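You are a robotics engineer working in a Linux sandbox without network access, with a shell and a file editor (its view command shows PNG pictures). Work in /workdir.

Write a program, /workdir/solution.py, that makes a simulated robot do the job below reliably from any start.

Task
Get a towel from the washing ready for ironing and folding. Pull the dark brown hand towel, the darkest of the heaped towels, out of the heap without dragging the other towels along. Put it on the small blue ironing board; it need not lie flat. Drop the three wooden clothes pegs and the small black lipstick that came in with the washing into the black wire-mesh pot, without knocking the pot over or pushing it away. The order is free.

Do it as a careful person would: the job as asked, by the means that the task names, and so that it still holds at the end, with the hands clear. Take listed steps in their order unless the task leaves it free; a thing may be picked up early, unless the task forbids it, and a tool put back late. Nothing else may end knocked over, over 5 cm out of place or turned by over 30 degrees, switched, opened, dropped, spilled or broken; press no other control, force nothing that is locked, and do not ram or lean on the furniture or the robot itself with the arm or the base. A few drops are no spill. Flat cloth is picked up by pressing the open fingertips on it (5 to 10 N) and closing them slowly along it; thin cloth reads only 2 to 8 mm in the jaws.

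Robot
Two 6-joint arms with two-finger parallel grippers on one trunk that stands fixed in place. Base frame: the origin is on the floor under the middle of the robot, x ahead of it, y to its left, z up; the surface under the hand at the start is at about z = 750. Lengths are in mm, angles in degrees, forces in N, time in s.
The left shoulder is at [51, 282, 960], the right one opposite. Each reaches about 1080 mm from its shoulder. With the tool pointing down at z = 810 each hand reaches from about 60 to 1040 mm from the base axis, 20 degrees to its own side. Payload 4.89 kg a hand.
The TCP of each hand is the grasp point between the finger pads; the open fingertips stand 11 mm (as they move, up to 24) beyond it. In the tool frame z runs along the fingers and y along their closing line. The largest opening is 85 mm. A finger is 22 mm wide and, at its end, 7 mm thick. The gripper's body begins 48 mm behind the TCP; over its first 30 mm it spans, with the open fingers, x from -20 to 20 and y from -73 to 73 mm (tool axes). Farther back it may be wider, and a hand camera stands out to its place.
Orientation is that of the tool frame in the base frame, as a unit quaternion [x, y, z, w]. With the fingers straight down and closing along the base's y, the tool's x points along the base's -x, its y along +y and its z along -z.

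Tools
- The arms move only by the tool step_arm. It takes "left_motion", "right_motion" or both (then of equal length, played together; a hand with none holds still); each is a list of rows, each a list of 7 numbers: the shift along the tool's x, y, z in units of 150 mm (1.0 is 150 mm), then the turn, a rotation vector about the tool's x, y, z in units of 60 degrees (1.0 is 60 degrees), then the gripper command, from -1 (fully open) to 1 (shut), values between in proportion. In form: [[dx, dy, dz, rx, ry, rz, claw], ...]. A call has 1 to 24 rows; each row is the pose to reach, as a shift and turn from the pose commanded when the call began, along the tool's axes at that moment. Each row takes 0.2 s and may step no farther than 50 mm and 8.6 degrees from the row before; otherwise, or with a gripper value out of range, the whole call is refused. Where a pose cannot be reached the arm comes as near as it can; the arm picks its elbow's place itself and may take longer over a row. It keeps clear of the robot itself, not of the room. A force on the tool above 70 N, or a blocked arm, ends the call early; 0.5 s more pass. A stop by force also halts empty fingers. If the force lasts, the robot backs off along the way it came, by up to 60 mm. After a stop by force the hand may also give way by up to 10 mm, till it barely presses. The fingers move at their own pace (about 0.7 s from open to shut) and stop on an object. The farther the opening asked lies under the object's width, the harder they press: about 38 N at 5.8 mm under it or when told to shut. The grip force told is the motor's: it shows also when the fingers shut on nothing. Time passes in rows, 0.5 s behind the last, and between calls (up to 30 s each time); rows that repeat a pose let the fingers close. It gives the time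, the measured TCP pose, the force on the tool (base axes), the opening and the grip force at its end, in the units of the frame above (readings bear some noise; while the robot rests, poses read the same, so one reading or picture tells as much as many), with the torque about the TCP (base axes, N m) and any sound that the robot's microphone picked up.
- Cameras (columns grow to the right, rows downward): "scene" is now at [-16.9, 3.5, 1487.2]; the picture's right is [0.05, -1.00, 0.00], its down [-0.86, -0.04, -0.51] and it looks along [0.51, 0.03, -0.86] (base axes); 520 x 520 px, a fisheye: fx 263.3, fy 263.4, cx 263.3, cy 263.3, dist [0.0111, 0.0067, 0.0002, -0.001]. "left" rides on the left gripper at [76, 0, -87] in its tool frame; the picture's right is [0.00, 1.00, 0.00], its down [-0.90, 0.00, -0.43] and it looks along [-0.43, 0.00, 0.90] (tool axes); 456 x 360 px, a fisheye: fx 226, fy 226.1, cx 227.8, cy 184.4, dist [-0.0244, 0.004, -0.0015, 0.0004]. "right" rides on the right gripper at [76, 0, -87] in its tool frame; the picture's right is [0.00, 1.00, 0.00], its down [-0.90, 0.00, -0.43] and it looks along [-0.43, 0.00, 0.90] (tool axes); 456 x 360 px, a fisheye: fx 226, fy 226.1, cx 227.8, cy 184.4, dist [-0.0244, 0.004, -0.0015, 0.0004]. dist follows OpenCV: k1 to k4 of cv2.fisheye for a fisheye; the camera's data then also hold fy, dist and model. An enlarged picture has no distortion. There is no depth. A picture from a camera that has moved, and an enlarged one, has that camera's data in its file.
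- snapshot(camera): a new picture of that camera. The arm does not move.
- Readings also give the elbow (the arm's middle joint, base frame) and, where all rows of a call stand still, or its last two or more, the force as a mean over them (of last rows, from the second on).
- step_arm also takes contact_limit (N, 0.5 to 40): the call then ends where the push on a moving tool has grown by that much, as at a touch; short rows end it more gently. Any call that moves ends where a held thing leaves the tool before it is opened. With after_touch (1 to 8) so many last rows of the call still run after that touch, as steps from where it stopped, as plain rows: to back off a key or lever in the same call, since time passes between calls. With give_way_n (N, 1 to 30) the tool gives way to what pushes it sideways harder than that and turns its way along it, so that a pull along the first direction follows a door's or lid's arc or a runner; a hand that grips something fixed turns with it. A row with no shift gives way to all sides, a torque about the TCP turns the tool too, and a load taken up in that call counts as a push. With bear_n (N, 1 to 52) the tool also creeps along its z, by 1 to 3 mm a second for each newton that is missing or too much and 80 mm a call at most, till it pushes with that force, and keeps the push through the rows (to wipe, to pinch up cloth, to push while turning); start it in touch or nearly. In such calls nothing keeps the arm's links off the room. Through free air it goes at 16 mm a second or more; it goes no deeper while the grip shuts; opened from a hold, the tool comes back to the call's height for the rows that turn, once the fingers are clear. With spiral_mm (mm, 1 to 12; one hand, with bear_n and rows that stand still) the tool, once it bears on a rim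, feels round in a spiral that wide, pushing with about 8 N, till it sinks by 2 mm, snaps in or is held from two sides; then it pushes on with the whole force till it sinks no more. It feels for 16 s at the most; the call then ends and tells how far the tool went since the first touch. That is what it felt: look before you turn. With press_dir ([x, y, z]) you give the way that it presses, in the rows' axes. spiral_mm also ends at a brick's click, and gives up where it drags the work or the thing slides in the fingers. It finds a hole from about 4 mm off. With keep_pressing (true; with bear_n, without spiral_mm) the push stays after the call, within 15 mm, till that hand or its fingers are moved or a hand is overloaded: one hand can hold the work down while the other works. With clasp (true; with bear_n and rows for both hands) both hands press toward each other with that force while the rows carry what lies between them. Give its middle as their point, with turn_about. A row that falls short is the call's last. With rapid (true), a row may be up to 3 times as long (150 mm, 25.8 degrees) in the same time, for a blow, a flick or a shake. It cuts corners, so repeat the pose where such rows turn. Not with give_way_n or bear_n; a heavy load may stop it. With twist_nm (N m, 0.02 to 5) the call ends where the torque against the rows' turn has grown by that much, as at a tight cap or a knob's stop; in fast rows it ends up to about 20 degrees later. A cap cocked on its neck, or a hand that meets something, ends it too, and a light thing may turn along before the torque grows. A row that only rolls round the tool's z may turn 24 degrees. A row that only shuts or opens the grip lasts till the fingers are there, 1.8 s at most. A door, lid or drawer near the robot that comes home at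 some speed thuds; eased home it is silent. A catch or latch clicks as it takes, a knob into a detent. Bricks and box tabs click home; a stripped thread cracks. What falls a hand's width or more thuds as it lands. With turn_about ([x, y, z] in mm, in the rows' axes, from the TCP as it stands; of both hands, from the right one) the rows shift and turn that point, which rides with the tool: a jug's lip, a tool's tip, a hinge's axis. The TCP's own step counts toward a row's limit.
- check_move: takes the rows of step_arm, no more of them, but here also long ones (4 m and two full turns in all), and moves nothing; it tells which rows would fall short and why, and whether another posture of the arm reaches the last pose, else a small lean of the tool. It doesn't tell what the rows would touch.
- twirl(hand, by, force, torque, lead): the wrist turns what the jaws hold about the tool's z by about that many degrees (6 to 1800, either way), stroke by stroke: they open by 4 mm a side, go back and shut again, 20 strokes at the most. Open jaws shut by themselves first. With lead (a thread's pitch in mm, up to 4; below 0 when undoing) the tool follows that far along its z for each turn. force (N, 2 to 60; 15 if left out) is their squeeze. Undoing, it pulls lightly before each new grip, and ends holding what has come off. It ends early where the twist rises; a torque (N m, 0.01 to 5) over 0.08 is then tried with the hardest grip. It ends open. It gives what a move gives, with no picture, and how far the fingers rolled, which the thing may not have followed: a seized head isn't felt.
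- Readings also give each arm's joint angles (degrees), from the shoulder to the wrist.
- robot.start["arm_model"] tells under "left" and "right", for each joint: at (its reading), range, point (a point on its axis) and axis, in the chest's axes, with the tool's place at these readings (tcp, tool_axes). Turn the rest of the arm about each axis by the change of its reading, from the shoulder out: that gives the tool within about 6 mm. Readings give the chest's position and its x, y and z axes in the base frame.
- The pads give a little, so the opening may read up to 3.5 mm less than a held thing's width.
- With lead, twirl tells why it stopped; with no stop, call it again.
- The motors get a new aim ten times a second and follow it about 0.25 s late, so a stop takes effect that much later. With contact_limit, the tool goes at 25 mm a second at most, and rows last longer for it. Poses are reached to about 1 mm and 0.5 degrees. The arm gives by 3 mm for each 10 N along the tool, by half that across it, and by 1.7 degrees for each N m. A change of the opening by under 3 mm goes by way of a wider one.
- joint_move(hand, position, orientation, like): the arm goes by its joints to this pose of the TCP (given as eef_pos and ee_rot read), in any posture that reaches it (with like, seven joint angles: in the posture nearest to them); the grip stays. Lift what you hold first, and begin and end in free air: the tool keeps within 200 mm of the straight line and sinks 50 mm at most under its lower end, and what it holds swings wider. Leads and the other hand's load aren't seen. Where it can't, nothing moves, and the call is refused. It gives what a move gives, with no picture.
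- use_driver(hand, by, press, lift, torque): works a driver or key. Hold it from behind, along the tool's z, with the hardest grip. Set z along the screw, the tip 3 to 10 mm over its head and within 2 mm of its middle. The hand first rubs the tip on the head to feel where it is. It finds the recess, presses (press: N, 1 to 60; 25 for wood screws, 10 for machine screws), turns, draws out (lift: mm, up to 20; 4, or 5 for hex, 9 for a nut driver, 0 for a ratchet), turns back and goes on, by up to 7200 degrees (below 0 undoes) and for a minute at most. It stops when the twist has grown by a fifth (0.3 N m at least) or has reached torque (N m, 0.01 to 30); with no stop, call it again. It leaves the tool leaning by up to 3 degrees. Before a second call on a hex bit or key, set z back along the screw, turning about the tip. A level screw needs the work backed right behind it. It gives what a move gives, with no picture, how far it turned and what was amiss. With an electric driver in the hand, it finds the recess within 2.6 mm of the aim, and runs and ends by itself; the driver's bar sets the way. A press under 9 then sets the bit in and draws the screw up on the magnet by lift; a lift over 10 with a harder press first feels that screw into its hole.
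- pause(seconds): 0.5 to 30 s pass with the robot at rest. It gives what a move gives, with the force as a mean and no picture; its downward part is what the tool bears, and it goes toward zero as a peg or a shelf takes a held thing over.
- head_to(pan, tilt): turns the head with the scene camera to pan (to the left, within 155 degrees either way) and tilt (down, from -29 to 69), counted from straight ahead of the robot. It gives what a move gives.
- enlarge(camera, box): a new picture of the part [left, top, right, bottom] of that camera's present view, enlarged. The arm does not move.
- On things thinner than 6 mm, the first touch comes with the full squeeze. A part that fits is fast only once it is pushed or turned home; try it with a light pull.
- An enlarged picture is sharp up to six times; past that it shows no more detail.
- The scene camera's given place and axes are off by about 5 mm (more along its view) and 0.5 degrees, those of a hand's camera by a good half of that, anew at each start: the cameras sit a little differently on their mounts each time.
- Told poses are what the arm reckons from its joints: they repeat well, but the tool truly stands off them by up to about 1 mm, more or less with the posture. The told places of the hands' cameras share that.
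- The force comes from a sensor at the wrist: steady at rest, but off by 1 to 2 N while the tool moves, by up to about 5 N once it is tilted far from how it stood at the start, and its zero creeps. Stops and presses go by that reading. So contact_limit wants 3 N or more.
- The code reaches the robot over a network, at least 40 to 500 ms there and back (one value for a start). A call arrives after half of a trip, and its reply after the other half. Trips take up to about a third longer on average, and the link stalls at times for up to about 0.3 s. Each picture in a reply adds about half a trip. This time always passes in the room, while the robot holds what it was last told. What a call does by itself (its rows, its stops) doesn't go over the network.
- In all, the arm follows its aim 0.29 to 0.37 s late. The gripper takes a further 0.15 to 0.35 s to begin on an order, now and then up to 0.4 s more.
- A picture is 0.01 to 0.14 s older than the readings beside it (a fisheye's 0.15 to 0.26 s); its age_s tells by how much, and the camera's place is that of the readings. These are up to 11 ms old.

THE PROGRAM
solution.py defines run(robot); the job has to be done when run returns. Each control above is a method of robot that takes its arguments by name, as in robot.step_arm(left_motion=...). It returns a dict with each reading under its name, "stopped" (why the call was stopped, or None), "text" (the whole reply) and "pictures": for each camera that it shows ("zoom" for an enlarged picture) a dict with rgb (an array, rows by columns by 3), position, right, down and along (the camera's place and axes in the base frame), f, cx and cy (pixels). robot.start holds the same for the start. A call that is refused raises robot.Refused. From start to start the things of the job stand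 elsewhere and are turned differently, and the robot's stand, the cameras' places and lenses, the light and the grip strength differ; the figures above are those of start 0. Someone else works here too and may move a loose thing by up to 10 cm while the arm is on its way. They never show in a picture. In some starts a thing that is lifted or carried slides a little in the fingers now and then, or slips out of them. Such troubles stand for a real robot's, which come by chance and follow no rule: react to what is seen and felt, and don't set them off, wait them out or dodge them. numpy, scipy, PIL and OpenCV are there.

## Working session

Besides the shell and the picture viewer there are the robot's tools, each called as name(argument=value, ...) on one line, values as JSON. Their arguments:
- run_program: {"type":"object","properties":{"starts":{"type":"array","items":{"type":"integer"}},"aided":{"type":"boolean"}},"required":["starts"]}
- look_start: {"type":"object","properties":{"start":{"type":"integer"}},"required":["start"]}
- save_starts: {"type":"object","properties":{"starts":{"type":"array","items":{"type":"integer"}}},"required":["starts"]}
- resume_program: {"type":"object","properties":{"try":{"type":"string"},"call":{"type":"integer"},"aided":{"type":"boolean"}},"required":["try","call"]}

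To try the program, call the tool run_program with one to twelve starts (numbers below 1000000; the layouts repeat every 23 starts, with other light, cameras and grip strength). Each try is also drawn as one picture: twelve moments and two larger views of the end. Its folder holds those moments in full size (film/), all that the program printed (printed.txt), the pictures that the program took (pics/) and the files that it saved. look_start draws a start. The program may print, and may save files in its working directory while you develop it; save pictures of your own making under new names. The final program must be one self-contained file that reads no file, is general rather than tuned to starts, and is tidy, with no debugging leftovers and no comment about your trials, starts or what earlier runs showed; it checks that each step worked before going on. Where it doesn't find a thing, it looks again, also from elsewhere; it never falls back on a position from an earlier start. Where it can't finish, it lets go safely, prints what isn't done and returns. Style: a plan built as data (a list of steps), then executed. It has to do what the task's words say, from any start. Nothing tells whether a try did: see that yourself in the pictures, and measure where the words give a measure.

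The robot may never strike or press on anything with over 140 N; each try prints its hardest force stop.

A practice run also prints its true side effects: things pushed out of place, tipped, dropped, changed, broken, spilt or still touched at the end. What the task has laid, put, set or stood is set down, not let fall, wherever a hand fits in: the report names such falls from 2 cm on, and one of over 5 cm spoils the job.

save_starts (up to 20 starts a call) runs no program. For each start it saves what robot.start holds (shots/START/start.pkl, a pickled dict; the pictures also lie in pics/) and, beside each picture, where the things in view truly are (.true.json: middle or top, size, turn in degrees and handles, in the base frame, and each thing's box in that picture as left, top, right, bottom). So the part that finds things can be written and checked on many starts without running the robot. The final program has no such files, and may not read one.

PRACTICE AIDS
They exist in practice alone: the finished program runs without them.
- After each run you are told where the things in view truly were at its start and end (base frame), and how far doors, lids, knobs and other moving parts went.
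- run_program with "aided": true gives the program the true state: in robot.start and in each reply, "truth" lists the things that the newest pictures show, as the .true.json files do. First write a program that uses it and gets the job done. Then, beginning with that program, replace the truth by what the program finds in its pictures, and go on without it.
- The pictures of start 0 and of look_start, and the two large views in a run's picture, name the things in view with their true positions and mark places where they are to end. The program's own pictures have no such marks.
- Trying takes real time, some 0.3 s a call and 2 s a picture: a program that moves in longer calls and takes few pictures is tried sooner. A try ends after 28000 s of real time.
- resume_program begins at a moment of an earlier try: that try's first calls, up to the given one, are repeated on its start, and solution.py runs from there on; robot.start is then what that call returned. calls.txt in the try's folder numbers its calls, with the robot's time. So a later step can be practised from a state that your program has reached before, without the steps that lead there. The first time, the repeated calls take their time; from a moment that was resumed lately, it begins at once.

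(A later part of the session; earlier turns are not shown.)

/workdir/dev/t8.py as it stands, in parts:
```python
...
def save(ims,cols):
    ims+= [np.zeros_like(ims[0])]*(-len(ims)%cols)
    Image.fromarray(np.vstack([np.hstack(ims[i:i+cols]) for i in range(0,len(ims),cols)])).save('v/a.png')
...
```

```bash
cd /workdir && sed -n 1,520p solution.py
```

```text
"""Sort the washing: pegs and lipstick into the mesh pot, the dark towel onto the ironing board.

Lengths are in mm, angles in degrees, forces in N; places are in the robot's base frame.
"""
import itertools
import math
from collections import Counter, namedtuple
from contextlib import suppress
from functools import partial

import cv2
import numpy as np
from scipy import ndimage
from scipy.spatial.transform import Rotation

# A pose of the TCP: fingers down, turned by yaw about the vertical, then by tilt about the
# closing line. A positive tilt raises the hand camera, a negative one points the fingers ahead.
Pose = namedtuple("Pose", "xyz yaw tilt")
Kind = namedtuple("Kind", "name length width height")
Thing = namedtuple("Thing", "kind xy angle")
Towels = namedtuple("Towels", "view dark loose others")
Carry = namedtuple("Carry", "hang drift")
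Grasp = namedtuple("Grasp", "cost arm thing pose opening")
Step = namedtuple("Step", "goal action done tries essential", defaults=[False])

PEG = Kind("clothes peg", 72.0, 15.0, 10.0)
LIPSTICK = Kind("lipstick", 56.0, 14.0, 14.0)
WANTED = {PEG: 3, LIPSTICK: 1}

# How far pinched cloth hangs below the TCP, and how far toward the board it is lifted.
WHOLE_TOWEL = Carry(hang=345.0, drift=-20.0)
LOOSE_END = Carry(hang=225.0, drift=90.0)

TABLE_Z = 750.0
BOARD_TOP = TABLE_Z + 50.0
BOARD_SLAB = 18.0
POT_TOP = TABLE_Z + 98.0
POT_RADIUS = 41.0
HEAP_TOP = TABLE_Z + 160.0

TRAVEL_Z = POT_TOP + 72.0   # at this TCP height the hand and a small load pass over the pot
LOOK_Z = BOARD_TOP + 35.0   # the TCP's height for the last look at a small thing
SEARCH_Z = TABLE_Z + 280.0
FULL_OPENING = 85.0
PINCH_OPENING = 66.0
EMPTY_GAP = 1.2
GRIP_DEPTH = 18.0           # from the TCP along the fingers to the middle of a small thing
DROP_YAW, DROP_TILT = -90.0, 55.0
HEAD_TILT = 46.0
CLOTH_BATCH = 5             # rows a call while cloth is gathered or pulled
PARKED = {"left": Pose(np.array([480.0, 360.0, 1180.0]), 0.0, 0.0),
          "right": Pose(np.array([480.0, -620.0, 1180.0]), 0.0, 0.0)}


class Setback(Exception):
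    """A step did not work out and may be tried again."""


# ---------------------------------------------------------------- geometry

def heading(angle):
    return np.array([math.cos(math.radians(angle)), math.sin(math.radians(angle))])


def apart(one, other):
    """The level distance between two places."""
    return math.hypot(one[0] - other[0], one[1] - other[1])


def around(xy, reach):
    return np.asarray(xy[:2]) - reach, np.asarray(xy[:2]) + reach


def orientation(pose):
    return Rotation.from_euler("ZY", [pose.yaw, 180.0 + pose.tilt], degrees=True)


def at_height(pose, z):
    return pose._replace(xyz=np.append(pose.xyz[:2], z))


def shifted(pose, shift):
    return pose._replace(xyz=pose.xyz + shift)


def alike(one, other):
    """Whether two poses differ, but for their heights, by no more than a small correction."""
    return apart(one.xyz, other.xyz) < 25 and abs(one.yaw - other.yaw) < 35


def between(start, end, count):
    """Evenly spaced poses after start, up to and including end."""
    return [Pose(*(a + (b - a) * (i + 1) / count for a, b in zip(start, end)))
            for i in range(count)]


def bar_coordinates(xy, centre, angle):
    """Distances along and across a bar from its middle."""
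    return (xy - centre) @ heading(angle), (xy - centre) @ heading(angle + 90)


def outside(xy, thing):
    """How far points lie outside a small thing's outline (below zero: inside)."""
    along, across = np.abs(bar_coordinates(xy, thing.xy, thing.angle))
    return np.maximum(along - thing.kind.length / 2, across - thing.kind.width / 2)


def fingertip(opening):
    """How far the fingertips stand beyond the TCP; they advance on an arc as they close."""
    return math.sqrt(57.5 ** 2 - (opening / 2 - 5.5) ** 2) - 33.0


def finger_parts(opening):
    """The corners, in the tool frame, of convex pieces that enclose fingers and palm."""
    y, z = opening / 2, fingertip(opening)
    outlines = [(11.0, [(y, z), (y + 7.5, z), (y + 7.5, z - 38), (y, z - 38)]),
                (9.0, [(y + 7, z - 5), (y + 14, z - 12), (y + 16, z - 42), (y + 7, z - 42)]),
                (20.0, [(y, z - 38), (y + 15, z - 38), (30, -70), (8, -70)]),
                (14.0, [(y + 12, z - 42), (y + 30, z - 45), (70, -66), (70, -90)]),
                (30.0, [(0, -62), (38, -62), (38, -80), (0, -80)])]
    return [np.array([(x, side * a, b) for x in (-half, half) for a, b in outline])
            for half, outline in outlines for side in (-1, 1)]


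def hand_points(opening):
    """Points all over the hand and its camera, in the tool frame."""
    camera = np.array(list(itertools.product((38, 98), (-22, 22), (-72, -115))), float)
    points = [(a + (b - a) * share)
              for part in finger_parts(opening) + [camera]
              for a, b in itertools.combinations(part, 2) for share in (0, 0.5, 1)]
    return np.unique(np.round(points, 1), axis=0)


class Board:
    """The ironing board's outline, seen from above."""

    def __init__(self, outline):
        self.outline = outline
        self.low, self.high = outline.min(axis=0), outline.max(axis=0)
        self.area = cv2.contourArea(outline.astype(np.float32))
        # The middle of the full-width part; the board narrows toward its left end.
        self.middle = (self.low + self.high) / 2 - (0.0, 50.0)

    def distance(self, xy):
        """How far points lie outside the outline (below zero: inside)."""
        edges = np.roll(self.outline, -1, axis=0) - self.outline
        normals = edges[:, ::-1] * (1, -1) / np.linalg.norm(edges, axis=1, keepdims=True)
        return (xy @ normals.T - (normals * self.outline).sum(axis=1)).max(axis=-1)


class Room:
    """The parts of the workplace, told from where the board is first seen."""

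    def __init__(self, board):
        self.front_x = board.low[0] - 410.0     # the counter's front edge
        self.counter = (np.array([self.front_x, board.low[1] - 175.0]), board.high + (0.0, 300.0))
        self.towel_area = (board.low - (115.0, 480.0), board.high + (70.0, 40.0))
        self.heap_y = board.low[1] - 300.0      # to the right of this lies the body of the heap
        self.trolley_corner = np.array([board.low[0] - 25.0, board.high[1] + 190.0])

    def trolley_distance(self, xy):
        return np.linalg.norm(np.maximum(self.trolley_corner - xy, 0.0), axis=-1)


# ---------------------------------------------------------------- pictures

def project(picture, points):
    """Pixel places (column, row) of points in the base frame."""
    offset = np.asarray(points, float) - picture["position"]
    x, y, z = (offset @ picture[axis] for axis in ("right", "down", "along"))
    if picture.get("model") == "fisheye":
        radius = np.hypot(x, y) + 1e-9
        angle = np.arctan2(radius, z)
        scale = angle * np.polyval([*picture["dist"][::-1], 1.0], angle ** 2) / radius
    else:
        scale = 1.0 / np.maximum(z, 1e-3)
    return np.stack([picture["cx"] + picture["f"] * x * scale,
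                     picture["cy"] + picture.get("fy", picture["f"]) * y * scale], axis=-1)


def masked(picture, solids=()):
    """The picture with a mask "clear" that leaves out these convex solids and the lens's rim."""
    rows, columns = np.indices(picture["rgb"].shape[:2])
    clear = picture.get("clear", np.ones(rows.shape, np.uint8)).copy()
    if picture.get("model") == "fisheye":
        clear[np.hypot(columns - picture["cx"], rows - picture["cy"]) > 0.97 * picture["f"]] = 0
    for corners in solids:
        outline = cv2.convexHull(np.clip(project(picture, corners), -9999, 9999).astype(np.int32))
        cv2.fillConvexPoly(clear, outline, 0)
        cv2.polylines(clear, [outline], True, 0, 7)
    return {**picture, "clear": clear}


def corrected(picture, offset):
    """The picture with its camera's place moved by this offset."""
    return {**picture, "position": np.add(picture["position"], offset)}


def pot_solid(pot):
    return [(*(pot + (POT_RADIUS + 3) * heading(angle)), z)
            for angle in range(0, 360, 15) for z in (TABLE_Z, POT_TOP)]


def ramp(values, low, high):
    return np.clip((values - low) / (high - low), 0.0, 1.0).astype(np.float32)


class TopView:
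    """A picture redrawn on a level plane, with its colours told against the counter's."""

    def __init__(self, picture, z, area, cell, blur, counter_from_y=-np.inf):
        self.cell = cell
        x, y = np.meshgrid(*(np.arange(low, high, cell) for low, high in zip(*area)),
                           indexing="ij")
        self.xy = np.dstack([x, y])
        pixels = project(picture, np.dstack([x, y, np.full_like(x, z)])).astype(np.float32)
        self.seen = cv2.remap(picture["clear"], pixels, None, cv2.INTER_NEAREST) > 0
        rgb = cv2.remap(picture["rgb"].astype(np.float32), pixels, None, cv2.INTER_LINEAR,
                        borderMode=cv2.BORDER_REPLICATE)
        colour = np.log(ndimage.gaussian_filter(rgb, (blur / cell, blur / cell, 0)) + 3.0)
        shown = colour[self.seen & (y > counter_from_y)]
        if len(shown):
            # The counter is the brightest large surface.
            low, high = np.percentile(shown[:, 0], [78, 95], method="nearest")
            colour -= np.median(shown[(shown[:, 0] >= low) & (shown[:, 0] <= high)], axis=0)
        colour[~self.seen] = 0.0
        self.light = colour.mean(axis=2)
        self.warmth = colour[..., 0] - colour[..., 2]
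        self.purple = (colour[..., 0] + colour[..., 2]) / 2 - colour[..., 1]

    def disc(self, diameter):
        size = int(diameter / self.cell) | 1
        return cv2.getStructuringElement(cv2.MORPH_ELLIPSE, (size, size))

    def opened(self, mask, diameter):
        """The mask without its parts narrower than diameter."""
        return cv2.morphologyEx(mask.astype(np.uint8), cv2.MORPH_OPEN, self.disc(diameter)) > 0

    def area(self, mask):
        return mask.sum() * self.cell ** 2

    def depth(self, mask):
        """How far each cell lies inside the mask."""
        return ndimage.distance_transform_edt(np.pad(mask, 1))[1:-1, 1:-1] * self.cell

    def largest(self, mask, least_area):
        """The mask's largest patch, or None if that is too small."""
        labels, count = ndimage.label(mask)
        areas = np.bincount(labels.ravel(), minlength=2)[1:] * self.cell ** 2
        return labels == areas.argmax() + 1 if count and areas.max() >= least_area else None


# ---------------------------------------------------------------- finding things

def find_board(picture):
    """The large blue patch; its top and its underside must both fall within the blue."""
    area = ((450.0, -500.0), (1250.0, 550.0))
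    top, under = (TopView(picture, z, area, 2.5, blur=3.0)
                  for z in (BOARD_TOP, BOARD_TOP - BOARD_SLAB))
    blue = [(view.warmth < -0.13) & (view.purple < 0.03) & (view.light > -0.8)
            for view in (top, under)]
    patch = top.largest(top.opened(blue[0] & blue[1], 25), 20000)
    if patch is None:
        return None
    hull = cv2.convexHull(top.xy[patch].astype(np.float32))
    return Board(cv2.approxPolyDP(hull, 3.0, True)[:, 0].astype(float))


def find_pot(picture, area, least_score=0.58):
    """The middle of the pot: a thin dark ring of the pot's size at the height of its rim."""
    margin = POT_RADIUS + 8
    view = TopView(picture, POT_TOP - 2, (area[0] - margin, area[1] + margin), 1.5, blur=0.7)
    pad = int(margin / view.cell)
    rows, columns = view.light.shape

    def sample(layer, radius, angle):
        i, j = np.round(radius * heading(angle) / view.cell).astype(int) + pad
        return layer[i:i + rows - 2 * pad, j:j + columns - 2 * pad]

    angles = range(0, 360, 6)
    total = seen = 0.0
    for angle in angles:
        inner, ring, outer = (sample(view.light, POT_RADIUS + gap, angle) for gap in (-10, -2, 4))
        visible = sample(view.seen, POT_RADIUS - 2, angle) & sample(view.seen, margin - 4, angle)
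        contrast = 0.7 * ramp(outer - ring, 0.1, 0.6) + 0.3 * ramp(inner - ring, 0.05, 0.4)
        total, seen = total + visible * contrast, seen + visible
    share = seen / len(angles)
    # The less of the ring is in view, the clearer it has to be.
    score = total / len(angles) / np.maximum(share, 0.4) - 0.3 * (1 - share)
    score = ndimage.gaussian_filter(score, 0.7)
    best = np.unravel_index(score.argmax(), score.shape)
    return view.xy[best[0] + pad, best[1] + pad] if score[best] > least_score else None


def fit_bar(thing, xy, evidence):
    """The thing moved and turned onto the evidence near it, and that evidence's length."""
    for _ in range(3):
        along, across = np.abs(bar_coordinates(xy, thing.xy, thing.angle))
        body = (along < thing.kind.length / 2 + 14) & (across < thing.kind.width / 2 + 3)
        points, weights = xy[body], evidence[body] + 1e-6
        spread = np.cov(points.T, aweights=weights)
        angle = math.degrees(math.atan2(2 * spread[0, 1], spread[0, 0] - spread[1, 1])) / 2
        centre = np.average(points, axis=0, weights=weights)
        ends = np.percentile((points[weights >= weights.max() / 2] - centre) @ heading(angle),
                             [1, 99])
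        thing = Thing(thing.kind, centre + ends.mean() * heading(angle), angle)
    return thing, ends[1] - ends[0]


def find_bars(view, evidence, kind):
    """Bars of this kind's size that the evidence fills, with bare counter round them."""
    reach = int((kind.length / 2 + 20) / view.cell)
    grid = np.dstack(np.mgrid[-reach:reach + 1, -reach:reach + 1]) * view.cell
    angles = range(0, 180, 10)
    scores = []
    for angle in angles:
        distance = outside(grid, Thing(kind, 0.0, angle))
        body, border = distance <= 0, (distance > 3) & (distance < 9)
        kernel = body / body.sum() - 0.8 * border / border.sum()
        scores.append(cv2.filter2D(evidence, -1, kernel, borderType=cv2.BORDER_CONSTANT))
    best, score = np.argmax(scores, axis=0), np.max(scores, axis=0)
    bare = view.seen & (view.light > -0.7) & (view.warmth < 0.2)
    things = []
    while score.max() > 0.45:
        cell = np.unravel_index(score.argmax(), score.shape)
        window = tuple(slice(max(index - reach, 0), index + reach + 1) for index in cell)
        xy = view.xy[window]
        thing, length = fit_bar(Thing(kind, view.xy[cell], angles[best[cell]]), xy,
                                evidence[window])
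        distance = outside(xy, thing)
        score[window][distance < kind.width / 2 + 2] = score[cell] = 0.0
        bare_area = view.area(bare[window] & (distance > 5) & (distance < 15))
        bare_share = bare_area / (20 * (kind.length + kind.width + 40))
        if 0.7 < length / kind.length < 1.2 and bare_share > 0.62:
            things.append(thing)
    return things


def find_small_things(picture, area, pot):
    """Pegs (wood-coloured bars) and the lipstick (a black bar) outside the pot."""
    picture = masked(picture, [] if pot is None else [pot_solid(pot)])
    view = TopView(picture, TABLE_Z + 6, area, 1.5, blur=0.8)
    wood = ramp(view.warmth, 0.11, 0.3) * (view.light > -1.3)
    shade = cv2.morphologyEx(view.light, cv2.MORPH_BLACKHAT, view.disc(45))
    black = ramp(shade, 0.45, 0.85) * (view.warmth < 0.35)
    return find_bars(view, wood, PEG) + find_bars(view, black, LIPSTICK)


def find_towels(picture, room, board):
    """Masks of the dark towel, of its part off the board and of the other towels, or None.

    The dark brown towel is no darker than the shadows of the others, but they are bluish or
    mauve. As the light shifts all these hues, it is told against the body of the heap.
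    """
    z = TABLE_Z + 20
    view = TopView(picture, z, room.towel_area, 2.0, blur=3.5, counter_from_y=room.heap_y + 130)
    blue = (view.warmth < -0.13) & (view.purple < 0.0)
    cloth = view.opened((view.light < -0.45) & ~blue, 26)
    smooth = partial(ndimage.gaussian_filter, sigma=9 / view.cell)
    brown = smooth(cloth * (view.warmth - view.purple + 0.07 * view.light))
    brown /= smooth(cloth.astype(float)) + 1e-6
    heap = cloth & (view.xy[..., 1] < room.heap_y)
    heap_hue = np.median(brown[heap]) if view.area(heap) > 3000 else -np.inf
    foreign = brown < heap_hue + 0.05
    for _ in range(2):
        closed = ~view.opened(~(cloth & foreign), 44)
        others = ndimage.binary_propagation(closed & heap, mask=closed)
        dark = view.largest(view.opened(cloth & ~others, 30), 5000)
        if dark is None:
            return None
        # With the towel roughly known, the line is drawn anew between its looks and the heap's.
        pale = view.light > np.median(view.light[dark]) + 0.55
        share = np.where(pale, 0.6, 0.42)
        foreign = brown < (1 - share) * heap_hue + share * np.median(brown[dark])
    # Cloth is off the board where the line of sight misses the space that a pile on it fills.
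    camera = picture["position"]
    sights = [camera[:2] + (view.xy - camera[:2]) * (camera[2] - level) / (camera[2] - z)
              for level in np.linspace(BOARD_TOP - BOARD_SLAB, BOARD_TOP + 90, 5)]
    off_board = np.min([board.distance(xy) for xy in sights], axis=0) > 12
    no_shadow = view.light < 0.6 * np.median(view.light[dark])
    return Towels(view, dark, view.opened(dark & off_board & no_shadow, 24), others)


def finger_offset(picture, tcp, rotation, opening):
    """How far the hand camera truly stands off its told place along the closing line.

    The fingers are mirror images, so their axis of symmetry in the picture marks the tool's.
    """
    tip = tcp + rotation.apply([11.0, 0.0, fingertip(opening) - 12])
    (column, row), (edge, _) = project(picture, [tip, tip + rotation.apply([0, opening / 2, 0])])
    band = np.log(picture["rgb"][int(row) - 10:int(row) + 10].mean(axis=(0, 2)) + 3.0)
    span = np.arange(edge - column - 6, edge - column + 36)
    shifts = np.arange(-16.0, 16.0, 0.25)
    right, left = (np.interp(column + shifts[:, None] + side * span, np.arange(len(band)), band)
                   for side in (1, -1))
    shift = shifts[np.abs(right - left).sum(axis=1).argmin()]
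    return -shift * opening / 2 / (edge - column)


# ---------------------------------------------------------------- choosing how to grip

def crowding(distances, wanted):
    """A cost that is nought with the wanted clearance and one at a touch."""
    return max(0.0, 1.0 - np.min(distances, initial=wanted) / wanted) ** 2


def grasp_options(thing, neighbours, pot, board):
    """Ways to take a small thing across its width, as (cost, pose, opening).

    The hand may be skewed, leaned or set off the middle to keep clear of what is near.
    """
    for opening in (36.0, 25.0, 46.0):
        hand = hand_points(opening)
        for turn, skew, tilt in itertools.product((0, 180), (0, -15, 15, -30, 30), (0, -12, -24)):
            pose = Pose(np.zeros(3), thing.angle + turn + skew, tilt)
            points = orientation(pose).apply(hand)
            heights = points[:, 2] - points[:, 2].min() + TABLE_Z
            lowest = heights < TABLE_Z + 4.9
            for along, across in itertools.product((0, -14, 14), (0.0, -2.5, 2.5)):
                xy = (thing.xy + along * heading(thing.angle) + across * heading(thing.angle + 90)
                      - points[lowest, :2].mean(axis=0))
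                places = xy + points[:, :2]
                to_thing = outside(places[lowest], thing)
                to_pot = np.linalg.norm(places[heights < POT_TOP + 8] - pot, axis=1) - POT_RADIUS
                to_board = board.distance(places[heights < BOARD_TOP + 6])
                if to_pot.min() < 6 or to_thing.min() < 1.5 or to_board.min() < -15:
                    continue
                cost = (4 * crowding(to_pot, 28) + 2 * crowding(to_board, 25)
                        + 2 * crowding(to_thing, 6)
                        + 2 * sum(crowding(outside(places[lowest], other), 6)
                                  for other in neighbours)
                        + (skew / 32) ** 2 + (tilt / 28) ** 2 + abs(along) / 70
                        + abs(across) / 50 + abs(opening - 36) / 200)
                yield cost, pose._replace(xyz=np.append(xy, TABLE_Z - points[:, 2].min())), opening


def choose_pinch(towels, board, by_edge):
    """The place and yaw at which the open fingers come down on the dark towel alone, or None.

    A folded towel comes along in one piece when one finger starts at its very edge and so gathers
    all the layers. Otherwise both fingers go on the cloth, near the board and far from the heap.
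    """
    view, to_board = towels.view, board.distance(towels.view.xy)
    to_others = view.depth(~towels.others)
    clearance = np.minimum(to_others, np.abs(to_board)) - 12
    room = np.minimum(view.depth(towels.dark), clearance)
    unshaded = towels.dark & (view.light < np.median(view.light[towels.dark]) / 2)
    inside = view.depth(unshaded) - view.depth(~unshaded)
    off_edge = np.where((clearance > 8) & (view.depth(view.seen) > 10), np.abs(inside + 5), 99.0)

    def under_finger(layer, side, yaw, beyond, reach=14):
        tips = [side * (PINCH_OPENING / 2 + 4) * heading(yaw + 90) + along * heading(yaw)
                for along in (-reach, reach)]
        return [ndimage.shift(layer, -tip / view.cell, order=1, cval=beyond) for tip in tips]

    choices = []
    for yaw in range(-30, 31, 6):
        least = np.min([under_finger(room, side, yaw, -99) for side in (-1, 0)], axis=(0, 1))
        if by_edge:
            score = (least - 2 * np.max(under_finger(off_edge, 1, yaw, 99), axis=0)
                     - np.max(under_finger(off_edge, 1, yaw, 99, reach=32), axis=0).clip(0, 20))
        else:
            least = np.minimum(least, np.min(under_finger(room, 1, yaw, -99), axis=0))
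            off_board = (least > 8) & (to_board > 0)
            safety = np.minimum(to_others, 110) - np.minimum(to_board, 110)
            score = np.minimum(least, 18) + off_board * (30 + safety / 6)
        best = np.unravel_index(score.argmax(), score.shape)
        choices.append((score[best] - abs(yaw) / 5, least[best], tuple(view.xy[best]), yaw))
    score, least, xy, yaw = max(choices)
    return (np.array(xy), yaw) if score > -12 and least > 3 else None


# ---------------------------------------------------------------- the robot

class Rig:
    """The robot with its latest readings and its scene camera."""

    def __init__(self, robot):
        self.robot = robot
        self.readings = dict(robot.start)
        self.scene_offset = np.zeros(3)

    def call(self, control, **arguments):
        try:
            reply = getattr(self.robot, control)(**arguments)
        except self.robot.Refused as refusal:
            self.read_again()
            raise Setback(f"the robot refused: {refusal}") from refusal
        self.readings.update(reply)
        return reply

    def read_again(self):
        """Fresh readings, as a call that was broken off may have moved the robot."""
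        for _ in range(3):
            with suppress(self.robot.Refused):
                self.readings.update(self.robot.pause(seconds=0.5))
                return

    def snapshot(self, camera):
        return masked(self.call("snapshot", camera=camera)["pictures"][camera])

    def scene(self):
        return corrected(self.snapshot("scene"), self.scene_offset)

    def enlarge(self, picture, area):
        """The part of the scene picture that shows this area of the counter, enlarged."""
        pixels = project(picture, [(x, y, TABLE_Z) for x, y in itertools.product(*zip(*area))])
        box = np.clip([pixels.min(axis=0), pixels.max(axis=0)], 0, picture["rgb"].shape[1::-1])
        reply = self.call("enlarge", camera="scene", box=box.astype(int).ravel().tolist())
        return corrected(masked(reply["pictures"]["zoom"]), self.scene_offset)


class Arm:
    """One arm with its gripper and its hand camera."""

    def __init__(self, rig, name):
        self.rig, self.name = rig, name
        self.model = {key: np.array(value, float)
                      for key, value in rig.readings["arm_model"][name].items()}
        self.chest = np.array(rig.readings["chest position"], float)
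```

```bash
cd /workdir && sed -n 521,1027p solution.py
```

```text
        self.shoulder = self.chest + self.model["point"][0]
        self.opening = FULL_OPENING
        self.source = None          # while the hand holds something: the pose it took it in
        self.camera_offsets = []

    def reading(self, name):
        return np.array(self.rig.readings[f"{self.name}_{name}"], float)

    @property
    def rotation(self):
        return Rotation.from_quat(self.reading("ee_rot"))

    @property
    def pose(self):
        """The measured pose; the first and last joints tell which whole turn its yaw is in."""
        axes, angles = self.rotation.as_matrix(), self.reading("joint angles")
        yaw = math.degrees(math.atan2(-axes[0, 1], axes[1, 1]))
        return Pose(self.reading("eef_pos"), yaw + 360 * round((angles[6] - angles[0] - yaw) / 360),
                    math.degrees(math.atan2(axes[2, 0], -axes[2, 2])))

    @property
    def holding(self):
        return self.source is not None and self.reading("finger_gap") > EMPTY_GAP

    def bearing(self, xy):
        return math.degrees(math.atan2(xy[1] - self.shoulder[1], xy[0] - self.shoulder[0]))

    def chain(self, angles):
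        """The joints' places and axes, and the tool's place and axes, at these joint angles."""
        turn, shift, places, axes = np.eye(3), self.chest, [], []
        for point, axis, change in zip(self.model["point"], self.model["axis"],
                                       np.radians(angles - self.model["at"])):
            places.append(turn @ point + shift)
            axes.append(turn @ axis)
            step = cv2.Rodrigues(axes[-1] * change)[0]
            turn, shift = step @ turn, step @ (shift - places[-1]) + places[-1]
        return (np.array(places), np.array(axes),
                turn @ self.model["tcp"] + shift, turn @ self.model["tool_axes"].T)

    def joint_places(self, goal):
        """Where the joints come to lie at this pose; None if it is not well within reach."""
        angles, (low, high) = self.reading("joint angles"), self.model["range"].T
        margin = np.minimum(14.0, (high - low) / 2)
        for pose in between(self.pose, goal, 16) + [goal] * 10:
            places, axes, tcp, turn = self.chain(angles)
            twist = cv2.Rodrigues(orientation(pose).as_matrix() @ turn.T)[0].ravel()
            error = np.append(pose.xyz - tcp, 300 * twist)
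            effect = np.hstack([np.cross(axes, tcp - places), 300 * axes])
            change = np.linalg.solve(effect @ effect.T + 200 * np.eye(len(angles)), effect @ error)
            angles = np.clip(angles + np.degrees(change).clip(-25, 25), low + margin, high - margin)
        return places if np.linalg.norm(error) < 2 else None

    def reaching(self, xy, z, yaw=None):
        """The pose at this place with the fingers pointing ahead no more than the reach needs."""
        for tilt in range(0, -61, -5):
            pose = Pose(np.append(xy, z), self.bearing(xy) if yaw is None else yaw, tilt)
            if self.joint_places(pose) is not None:
                return pose
        raise Setback(f"the {self.name} arm does not reach {np.round(xy)}")

    def play(self, rows, **options):
        """Send rows of (shift, turn, opening); returns why the robot stopped, or None."""
        motion = [[*(shift / 150).tolist(), *(turn / 60).tolist(), 1 - 2 * opening / FULL_OPENING]
                  for shift, turn, opening in rows]
        end = self.reading("eef_pos") + self.rotation.apply(rows[-1][0])
        try:
            reply = self.rig.call("step_arm", **{f"{self.name}_motion": motion}, **options)
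        except Setback:
            if np.linalg.norm(self.reading("eef_pos") - end) > 10:
                raise
            return None
        return reply["stopped"]

    def move(self, *way, stride=40.0, batch=16, **options):
        """Move through these poses in straight lines; returns why the robot stopped, or None."""
        poses, last = [], self.pose
        for goal in way:
            strides = max(np.linalg.norm(goal.xyz - last.xyz) / stride,
                          math.hypot(goal.yaw - last.yaw, goal.tilt - last.tilt) / 7)
            poses += between(last, goal, math.ceil(strides))
            last = goal
        poses.append(last)
        for first in range(0, len(poses), batch):
            here, to_tool = self.reading("eef_pos"), self.rotation.inv()
            stopped = self.play([(to_tool.apply(pose.xyz - here),
                                  (to_tool * orientation(pose)).as_rotvec(degrees=True),
                                  self.opening) for pose in poses[first:first + batch]], **options)
            if stopped:
                return stopped
        return None

    def go(self, *way, **options):
        """Move, and make sure that the hand has arrived with whatever it held."""
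        stopped = self.move(*way, **options)
        if self.source is not None and not self.holding:
            raise Setback("it slipped out of the fingers")
        if stopped or np.linalg.norm(self.pose.xyz - way[-1].xyz) > 10:
            raise Setback(f"the {self.name} hand did not get there ({stopped or 'fell short'})")

    def travel(self, goal):
        """Go to a pose by way of a height that clears the pot."""
        self.go(*(at_height(pose, max(pose.xyz[2], TRAVEL_Z)) for pose in (self.pose, goal)), goal)

    def lower(self, goal, stride):
        """Move toward a pose until the hand touches something; returns whether it did."""
        return self.move(goal, stride=stride, contact_limit=4) is not None

    def grip(self, *openings, **options):
        """Take the fingers through these openings with the hand at rest."""
        self.opening = float(openings[-1])
        self.play([(np.zeros(3), np.zeros(3), float(opening)) for opening in openings], **options)

    def release(self, opening):
        self.source = None
        self.grip(opening)

    def put_back(self):
        """Set down what the hand holds where it was taken, and open the fingers."""
        if self.holding:
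            height = max(self.pose.xyz[2], TRAVEL_Z)
            self.move(at_height(self.pose, height), at_height(self.source, height),
                      at_height(self.source, TRAVEL_Z))
            self.lower(self.source, stride=5)
        if self.opening == 0:
            self.release(max(36.0, self.reading("finger_gap") + 16))

    def park(self):
        """Take the hand out of the scene camera's view of the counter."""
        if np.linalg.norm(self.pose.xyz - PARKED[self.name].xyz) > 10:
            self.travel(PARKED[self.name])

    def look(self):
        """A picture of the hand camera, with its place corrected and the fingers masked."""
        picture = self.rig.snapshot(self.name)
        tcp, rotation, gap = self.reading("eef_pos"), self.rotation, self.reading("finger_gap")
        if self.source is None and gap > 20:
            self.camera_offsets.append(finger_offset(picture, tcp, rotation, gap))
        if self.camera_offsets:
            picture = corrected(picture, rotation.apply([0.0, np.median(self.camera_offsets), 0.0]))
        parts = finger_parts(gap)
        if self.holding:
            parts.append(list(itertools.product((-50, 50), (-gap / 2, gap / 2), (10, 26))))
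        return masked(picture, [tcp + rotation.apply(part) for part in parts])


# ---------------------------------------------------------------- the job

class Job:
    """What is known of the scene, and the actions that change it."""

    def __init__(self, robot):
        self.rig = Rig(robot)
        self.left, self.right = self.arms = Arm(self.rig, "left"), Arm(self.rig, "right")
        self.room = self.board = self.pot = self.towels = None
        self.things = []            # the small things seen outside the pot
        self.mirages = []           # what the scene camera showed and a closer look did not
        self.tried = []             # the grasps that have not led to the pot
        self.dropped = Counter()
        self.aligned = self.clear_round_pot = False

    # Looking

    def survey(self):
        """Take the hands out of the way and see where everything is."""
        self.park()
        picture = self.see_board()
        self.towels = self.find_towels(picture)
        picture = self.rig.enlarge(picture, self.room.counter)
        self.pot = find_pot(picture, self.room.counter)
        self.things = [thing for thing in self.small_things(picture, self.room.counter)
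                       if all(apart(thing.xy, mirage.xy) > 15 for mirage in self.mirages)]

    def see_board(self):
        """A scene picture; the board's outline is taken from it unless something covers it."""
        for pan in (0.0, -20.0, 20.0):
            if self.board is None:
                self.rig.call("head_to", pan=pan, tilt=HEAD_TILT)
            picture = self.rig.scene()
            board = find_board(picture)
            if self.board is None and board is not None:
                self.room, self.board = Room(board), board
            if self.board is not None:
                if board is not None and abs(board.area / self.board.area - 1) < 0.05:
                    self.board = board
                return picture
        raise Setback("the ironing board is not to be seen")

    def align_cameras(self):
        """Correct the scene camera's told place by a close look at the board's near corner."""
        self.right.travel(self.right.reaching(self.board.low + (60.0, -170.0), HEAP_TOP + 90))
        self.see_board()
        board = find_board(self.right.look())
        if board is None or apart(board.low, self.board.low) > 60:
            raise Setback("hand and head do not see the board in the same place")
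        shift = board.low - self.board.low
        self.rig.scene_offset[:2] += shift
        self.board = Board(self.board.outline + shift)
        self.room, self.aligned = Room(self.board), True
        self.survey()

    def small_things(self, picture, area):
        """The small things in a picture, but for castors, board shadow and the counter's edge."""
        return [thing for thing in find_small_things(picture, area, self.pot)
                if self.room.trolley_distance(thing.xy) > 50 and self.board.distance(thing.xy) > 5
                and thing.xy[0] > self.room.front_x + 18]

    def find_towels(self, picture):
        return find_towels(picture, self.room, self.board)

    def can_take(self, arm, pose):
        """Whether the arm reaches this pose with its wrist and hand clear of the trolley."""
        joints = arm.joint_places(pose)
        if joints is None:
            return False
        hand = pose.xyz + orientation(pose).apply(hand_points(FULL_OPENING))
        return (self.room.trolley_distance(joints[:, :2]).min() > 85
                and self.room.trolley_distance(hand[:, :2]).min() > 25)

    def search(self, arm, area, find, name):
        """Look with a hand camera from several places over the area until find succeeds."""
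        low, high = area
        for x, y in itertools.product(np.linspace(low[0] + 200, high[0] - 220, 2),
                                      np.linspace(high[1] - 220, low[1] + 200, 3)):
            pose = Pose(np.array([x, y, SEARCH_Z]), 0.0, 0.0)
            if self.can_take(arm, pose):
                arm.opening = FULL_OPENING
                arm.travel(pose)
                found = find(arm.look())
                if found is not None:
                    return found
        raise Setback(f"no {name} is to be seen")

    def locate_pot(self):
        if self.pot is None:
            counter = self.room.counter
            self.pot = self.search(self.left, counter, partial(find_pot, area=counter), "pot")

    # The small things

    def stow(self, kind):
        """Take the handiest thing of this kind to the pot."""
        def of_kind(things):
            return [thing for thing in things if thing.kind == kind] or None

        def find(picture):
            return of_kind(self.small_things(picture, self.room.counter))

        self.locate_pot()
        self.take_to_pot(of_kind(self.things)
                         or self.search(self.left, self.room.counter, find, kind.name))
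        self.survey()

    def stowed(self, kind, number):
        """Whether so many were dropped into the pot, and no more than the rest lie outside."""
        lying = sum(thing.kind == kind for thing in self.things)
        return min(self.dropped[kind], WANTED[kind] - lying) >= number

    def inspect_pot(self):
        """Look from above at the counter behind the pot, which is hidden from the head."""
        self.locate_pot()
        # The fingers go beyond the pot, so that the camera stands right over it.
        views = [Pose(np.append(self.pot + 60 * heading(yaw), SEARCH_Z), yaw, 0.0)
                 for yaw in (0.0, 45.0, 90.0, 135.0, -90.0)]
        view = next((pose for pose in views if self.can_take(self.left, pose)), None)
        if view is None:
            raise Setback("the hand cannot get above the pot")
        self.left.opening = FULL_OPENING
        self.left.travel(view)
        strays = self.small_things(self.left.look(), around(self.pot, 220))
        self.clear_round_pot = not strays
        if strays:
            self.take_to_pot(strays)
            self.survey()

    def take_to_pot(self, things):
        grasp = self.close_in(self.plan_grasp(things, self.arms))
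        self.tried.append(grasp)
        self.pick_up(grasp)
        self.drop_in_pot(grasp)
        self.tried.pop()

    def plan_grasp(self, things, arms):
        """The safest grasp of any of these things, by the first of the arms that has one."""
        options = []
        for thing in things:
            neighbours = [other for other in self.things if 8 < apart(other.xy, thing.xy) < 130]
            options += [(thing, *option)
                        for option in grasp_options(thing, neighbours, self.pot, self.board)]
        for arm in arms:
            grasps, present = [], arm.pose
            for thing, cost, pose, opening in options:
                bearing = arm.bearing(pose.xyz)
                pose = pose._replace(yaw=(pose.yaw - bearing + 180) % 360 - 180 + bearing)
                cost += abs(pose.yaw - present.yaw) / 900
                cost += 1.5 * sum(alike(pose, grasp.pose) for grasp in self.tried)
                grasps.append(Grasp(cost, arm, thing, pose, opening))
            barred = set()
            for grasp in sorted(grasps, key=lambda grasp: grasp.cost):
                posture = (id(grasp.thing), grasp.pose.yaw, grasp.pose.tilt)
                if posture not in barred and all(
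                        self.can_take(arm, pose)
                        for pose in (grasp.pose, at_height(grasp.pose, TRAVEL_Z))):
                    return grasp
                barred.add(posture)
        raise Setback("no hand has a safe way to grip it")

    def close_in(self, grasp):
        """Come down over the thing by stages, and plan the grasp anew from each picture."""
        arm = grasp.arm
        for other in self.arms:
            if other is not arm:
                other.park()
        for height in (TRAVEL_Z, LOOK_Z, LOOK_Z, LOOK_Z):
            arm.opening = grasp.opening
            arm.travel(at_height(grasp.pose, height))
            picture = arm.look()
            pot = find_pot(picture, around(self.pot, 120))
            self.pot = self.pot if pot is None else pot
            seen = self.small_things(picture, around(grasp.thing.xy, 190))
            # From close by, the fingers may hide a neighbour that the picture before showed.
            self.things = seen + [old for old in self.things if height == LOOK_Z
                                  and all(apart(old.xy, new.xy) > 12 for new in seen)]
            same = [thing for thing in seen if thing.kind == grasp.thing.kind]
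            if not same:
                self.mirages.append(grasp.thing)
                self.tried.append(grasp)
                raise Setback("it is not where it was seen")
            grasp = self.plan_grasp([min(same, key=lambda one: apart(one.xy, grasp.thing.xy))],
                                    [arm])
            if height == LOOK_Z and alike(grasp.pose, arm.pose):
                return grasp
        raise Setback("it does not stay in one place")

    def pick_up(self, grasp):
        """Feel for the counter with the fingers astride the thing, shut them and lift."""
        arm, pose, width = grasp.arm, grasp.pose, grasp.thing.kind.width
        arm.opening = grasp.opening
        arm.go(at_height(pose, LOOK_Z))
        touched = (arm.lower(shifted(pose, (0, 0, 18)), stride=5)
                   or arm.lower(shifted(pose, (0, 0, -8)), stride=2.5))
        if not touched or arm.pose.xyz[2] > pose.xyz[2] + 5:
            raise Setback("the fingers did not come down on the counter beside it")
        arm.go(shifted(arm.pose, (0, 0, fingertip(width) - fingertip(grasp.opening) + 0.8)))
        arm.grip(0)
        if not 0.35 * width < arm.reading("finger_gap") < 1.5 * width:
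            raise Setback("the fingers did not shut on it")
        arm.source = arm.pose
        arm.go(shifted(arm.pose, (0, 0, 30)), stride=10)

    def drop_pose(self, grasp):
        """The pose that holds the thing steeply in the pot's mouth, the fingers over the rim."""
        turn = orientation(Pose(None, DROP_YAW, DROP_TILT))
        along = (grasp.pose.xyz[:2] - grasp.thing.xy) @ heading(grasp.pose.yaw)
        along += GRIP_DEPTH * math.sin(math.radians(-grasp.pose.tilt))
        xy = self.pot + 3 * heading(DROP_YAW) - turn.apply([along, 0, GRIP_DEPTH])[:2]
        z = POT_TOP + 5 - turn.apply([0, 0, GRIP_DEPTH])[2]
        return Pose(np.append(xy, z), DROP_YAW, DROP_TILT)

    def drop_in_pot(self, grasp):
        """Find the pot's rim with the hand camera, lower the thing into it and let go."""
        arm = grasp.arm
        for back, up in ((65, 60), (65, 60), (95, 80), (60, 130), (65, 60)):
            arm.travel(shifted(self.drop_pose(grasp), np.append(back * heading(DROP_YAW), up)))
            if self.correct_pot(arm) > 30:
                continue
            arm.go(shifted(self.drop_pose(grasp), (0, 0, 60)))
            arm.lower(self.drop_pose(grasp), stride=10)
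            if arm.pose.xyz[2] > self.drop_pose(grasp).xyz[2] + 15:
                raise Setback("it does not go into the pot")
            if self.correct_pot(arm) < 8:
                arm.release(34.0)
                self.dropped[grasp.thing.kind] += 1
                arm.go(shifted(arm.pose, np.append(30 * heading(DROP_YAW), 75.0)))
                return
        raise Setback("the pot is not where it was seen")

    def correct_pot(self, arm):
        """Find the pot anew, right ahead of the hand camera; returns how far off it was."""
        pot = find_pot(arm.look(), around(self.pot, 130), least_score=0.41)
        if pot is None:
            return math.inf
        error, self.pot = apart(pot, self.pot), pot
        return error

    # The towel

    def move_towel(self):
        """Put the dark towel on the board or, if part of it is there, the end that is not."""
        arm = self.right
        self.left.park()
        towels = self.towels or self.search(arm, self.room.towel_area, self.find_towels, "towel")
        partly_laid = towels.view.area(towels.dark & ~towels.loose) > 10000
        carry = LOOSE_END if partly_laid else WHOLE_TOWEL
        part = towels.loose if towels.loose.any() else towels.dark
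        xy, yaw = self.find_pinch(arm, towels.view.xy[part].mean(axis=0), by_edge=not partly_laid)
        self.pinch_towel(arm, xy, yaw)
        self.draw_towel_out(arm, carry)
        self.see_board()
        self.lay_towel(arm, carry)
        self.survey()

    def towel_on_board(self):
        if self.towels is None:
            return False
        view, dark, loose, others = self.towels
        dragged = others & (self.board.distance(view.xy) < 25)
        return view.area(dark) > 15000 and view.area(loose | dragged) < 4000

    def toward_board(self, xy):
        return (self.board.middle - xy) / max(apart(self.board.middle, xy), 1.0)

    def find_pinch(self, arm, xy, by_edge):
        """Look at the towel from several places until there is a spot to pinch."""
        arm.opening = PINCH_OPENING
        for back, edge in ((60, by_edge), (115, by_edge), (85, False), (20, False)):
            arm.travel(arm.reaching(xy - back * heading(arm.bearing(xy)), HEAP_TOP + 90))
            towels = self.find_towels(arm.look())
            pinch = towels and choose_pinch(towels, self.board, edge)
            if pinch:
                return pinch
        raise Setback("no free part of the dark towel is to be seen")

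    def pinch_towel(self, arm, xy, yaw):
        """Press the open fingertips on the cloth and close them slowly."""
        pose = arm.reaching(xy, HEAP_TOP, yaw)
        arm.go(at_height(pose, HEAP_TOP + 20), pose)
        if not arm.lower(at_height(pose, TABLE_Z + 5), stride=5):
            raise Setback("the fingers met no cloth")
        openings = [PINCH_OPENING, *np.linspace(PINCH_OPENING, 0, 11), 0, 0, 0]
        for first in range(0, len(openings), CLOTH_BATCH):
            arm.grip(*openings[first:first + CLOTH_BATCH], bear_n=7)
        arm.source = arm.pose
        if not arm.holding:
            raise Setback("the fingers caught no cloth")

    def draw_towel_out(self, arm, carry):
        """Pull upward, so that the towels lying on it roll back instead of coming along."""
        xy = arm.pose.xyz[:2]
        top = arm.reaching(xy + carry.drift * self.toward_board(xy), BOARD_TOP + carry.hang + 35)
        arm.go(between(arm.pose, top, 3)[0]._replace(tilt=arm.pose.tilt), top,
               stride=15, batch=CLOTH_BATCH)

    def lay_towel(self, arm, carry):
        """Stand the cloth's lower end on the board and lay the rest down beyond it."""
        onward = self.toward_board(arm.source.xyz[:2])
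        middle = self.board.middle - (20.0, 0.0)    # the cloth hangs on the far side of the hand
        start, end = middle - 0.3 * carry.hang * onward, middle + 55 * onward
        arm.go(arm.reaching(start, BOARD_TOP + carry.hang + 35), stride=30)
        low = arm.reaching(end, BOARD_TOP + 120)
        arm.go(arm.reaching(start, BOARD_TOP + carry.hang - 50), low,
               stride=20, batch=2 * CLOTH_BATCH)
        arm.lower(at_height(low, BOARD_TOP + 20), stride=5)
        arm.move(shifted(arm.pose, (0, 0, 8)))
        arm.release(PINCH_OPENING)
        arm.go(low, arm.reaching(end, BOARD_TOP + 180), stride=25)

    # Ending and recovering

    def park(self):
        for arm in reversed(self.arms):
            arm.park()

    def hands_clear(self):
        return all(not arm.holding and arm.pose.xyz[2] > SEARCH_Z + 50 for arm in self.arms)

    def recover(self):
        """After a setback: put back whatever is held, and take a fresh look."""
        for action in (self.left.put_back, self.right.put_back, self.survey):
            with suppress(Setback):
                action()


def make_plan(job):
    """The small things go first, so that the towel cannot cover or sweep them."""
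    return [
        Step("get an overview", job.survey, lambda: job.room is not None, 2, essential=True),
        Step("align the cameras", job.align_cameras, lambda: job.aligned, 2),
        *(Step(f"drop {kind.name} {number} of {count} into the pot",
               partial(job.stow, kind), partial(job.stowed, kind, number), 5)
          for kind, count in WANTED.items() for number in range(1, count + 1)),
        Step("make sure that nothing lies behind the pot",
             job.inspect_pot, lambda: job.clear_round_pot, 3),
        Step("put the dark towel on the ironing board", job.move_towel, job.towel_on_board, 5),
        Step("take the hands clear", job.park, job.hands_clear, 2),
    ]


def execute(plan, recover):
    """Work at each step until its check holds; returns the goals that do not hold at the end."""
    for step in plan:
        for _ in range(step.tries):
            if step.done():
                break
            try:
                step.action()
            except Setback as setback:
                print(f"Setback in the step to {step.goal}: {setback}.")
                recover()
        if step.essential and not step.done():
            break
    return [step.goal for step in plan if not step.done()]


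def run(robot):
    job = Job(robot)
    undone = execute(make_plan(job), job.recover)
    print("Not done: " + "; ".join(undone) + "." if undone else "The job is done.")
```

```bash
cd /workdir && python3 - <<'E'
from PIL import Image
p='runs/015_start217/pics/'
names=['093_zoom','095_left','097_left','111_zoom','113_left','115_left','125_left','135_left','145_left']
W,H=530,400
im=Image.new('RGB',(W*3,H*3))
for i,n in enumerate(names):
    a=Image.open(p+n+'.png').convert('RGB'); a=a.point(lambda v:min(255,int(v*1.6)))
    s=min(W/a.width,H/a.height); a=a.resize((int(a.width*s),int(a.height*s)))
    im.paste(a,((i%3)*W,(i//3)*H))
im.save('v/s217.png')
E
cat dev/tail.py; ls dev; ls runs/015_start217
```

```text
# ---- development logging
import pickle as _pickle, time as _time, builtins as _b
def _log(*a):
    with open('log.txt', 'a') as f: _b.print(*a, file=f)
class _Proxy:
    def __init__(s, robot):
        s.r = robot; s.start = robot.start; s.Refused = robot.Refused; s.data = []; s.last = dict(robot.start); s.n = 0
    def __getattr__(s, name):
        f = getattr(s.r, name)
        def call(**kw):
            t0 = _time.time()
            try: rep = f(**kw)
            except s.Refused as e:
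                print('REFUSED', name, round(_time.time() - t0), 's', e); raise
            dt = round(_time.time() - t0); s.last.update(rep); s.n += 1
            if name in ('snapshot', 'enlarge'):
                pic = list(rep['pictures'].values())[0]
                s.data.append(dict(tag=f"{kw['camera']}{'Z' if name=='enlarge' else ''}", n=s.n, cam=kw['camera'], pic=dict(pic), truth=rep.get('truth'),
                                   state={k: v for k, v in s.last.items() if k not in ('pictures', 'truth', 'text')}))
                _log(f'#{s.n} pic{len(s.data)-1} {s.data[-1]["tag"]}', [(t['name'][:10], np.round(t['centre']).astype(int).tolist()) for t in (rep.get('truth') or []) if 'towel' in t['name']] if kw['camera']!='left' and name=='snapshot' else '')
            elif name == 'step_arm':
                h = 'left' if 'left_motion' in kw else 'right'; l = s.last
                _log(f'#{s.n}', h[0], f'{dt}s', 't', l['time_s'], l[h+'_eef_pos'], 'F', l[h+'_ft_force'], 'gap', l[h+'_finger_gap'], 'J', np.round(l[h+'_joint angles']).astype(int).tolist(), (l['stopped'] or '')[:60])
            return rep
        return call
def _logged(f, show):
    def g(*a, **k):
        r = f(*a, **k); _log('   ', f.__name__, show(r)); return r
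    g.__name__ = f.__name__
    return g
find_pot = _logged(find_pot, lambda r: None if r is None else r.round().tolist())
find_small_things = _logged(find_small_things, lambda r: [(t.kind.name[:3], t.xy.round().tolist(), round(t.angle)) for t in r])
find_board = _logged(find_board, lambda b: b and (b.low.tolist(), b.high.tolist(), round(b.area)))
find_towels = _logged(find_towels, lambda t: t and (t.view.xy[t.dark].mean(0).round().tolist(), int(t.dark.sum()*4), int(t.loose.sum()*4)))
choose_pinch = _logged(choose_pinch, lambda r: r)
Job.plan_grasp = _logged(Job.plan_grasp, lambda g: (round(float(g.cost), 2), g.arm.name, g.pose.xyz.round(1).tolist(), round(g.pose.yaw), g.pose.tilt, g.opening))
def print(*a):
    _log(*a); _b.print(*a)
_run = run
def run(robot):
    p = _Proxy(robot); t0 = _time.time()
    try: _run(p)
    finally:
        _pickle.dump(s_data := p.data, open('data.pkl', 'wb'))
        print('calls', p.n, 'sim', p.last['time_s'], 'real', round(_time.time()-t0))
cam.py
dshow.py
e1.py
e2.py
e3.py
e4.py
ends.py
exp1.py
exp2.py
lib0.py
main.py
main_012.py
main_013.py
main_dbg.py
main_v0.py
mont.py
motion0.py
potcases.pkl
pshow.py
solution_008.py
t1.py
t10.py
t11.py
t11s.py
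t12.py
t13.py
t14.py
t15.py
t16.py
t17.pkl
t17.py
t18.py
t2.py
t3.py
t4.py
t5.py
t6.py
t7.py
t8.py
t9.py
tail.py
calls.txt
film
film.png
pics
printed.txt
solution.py
```

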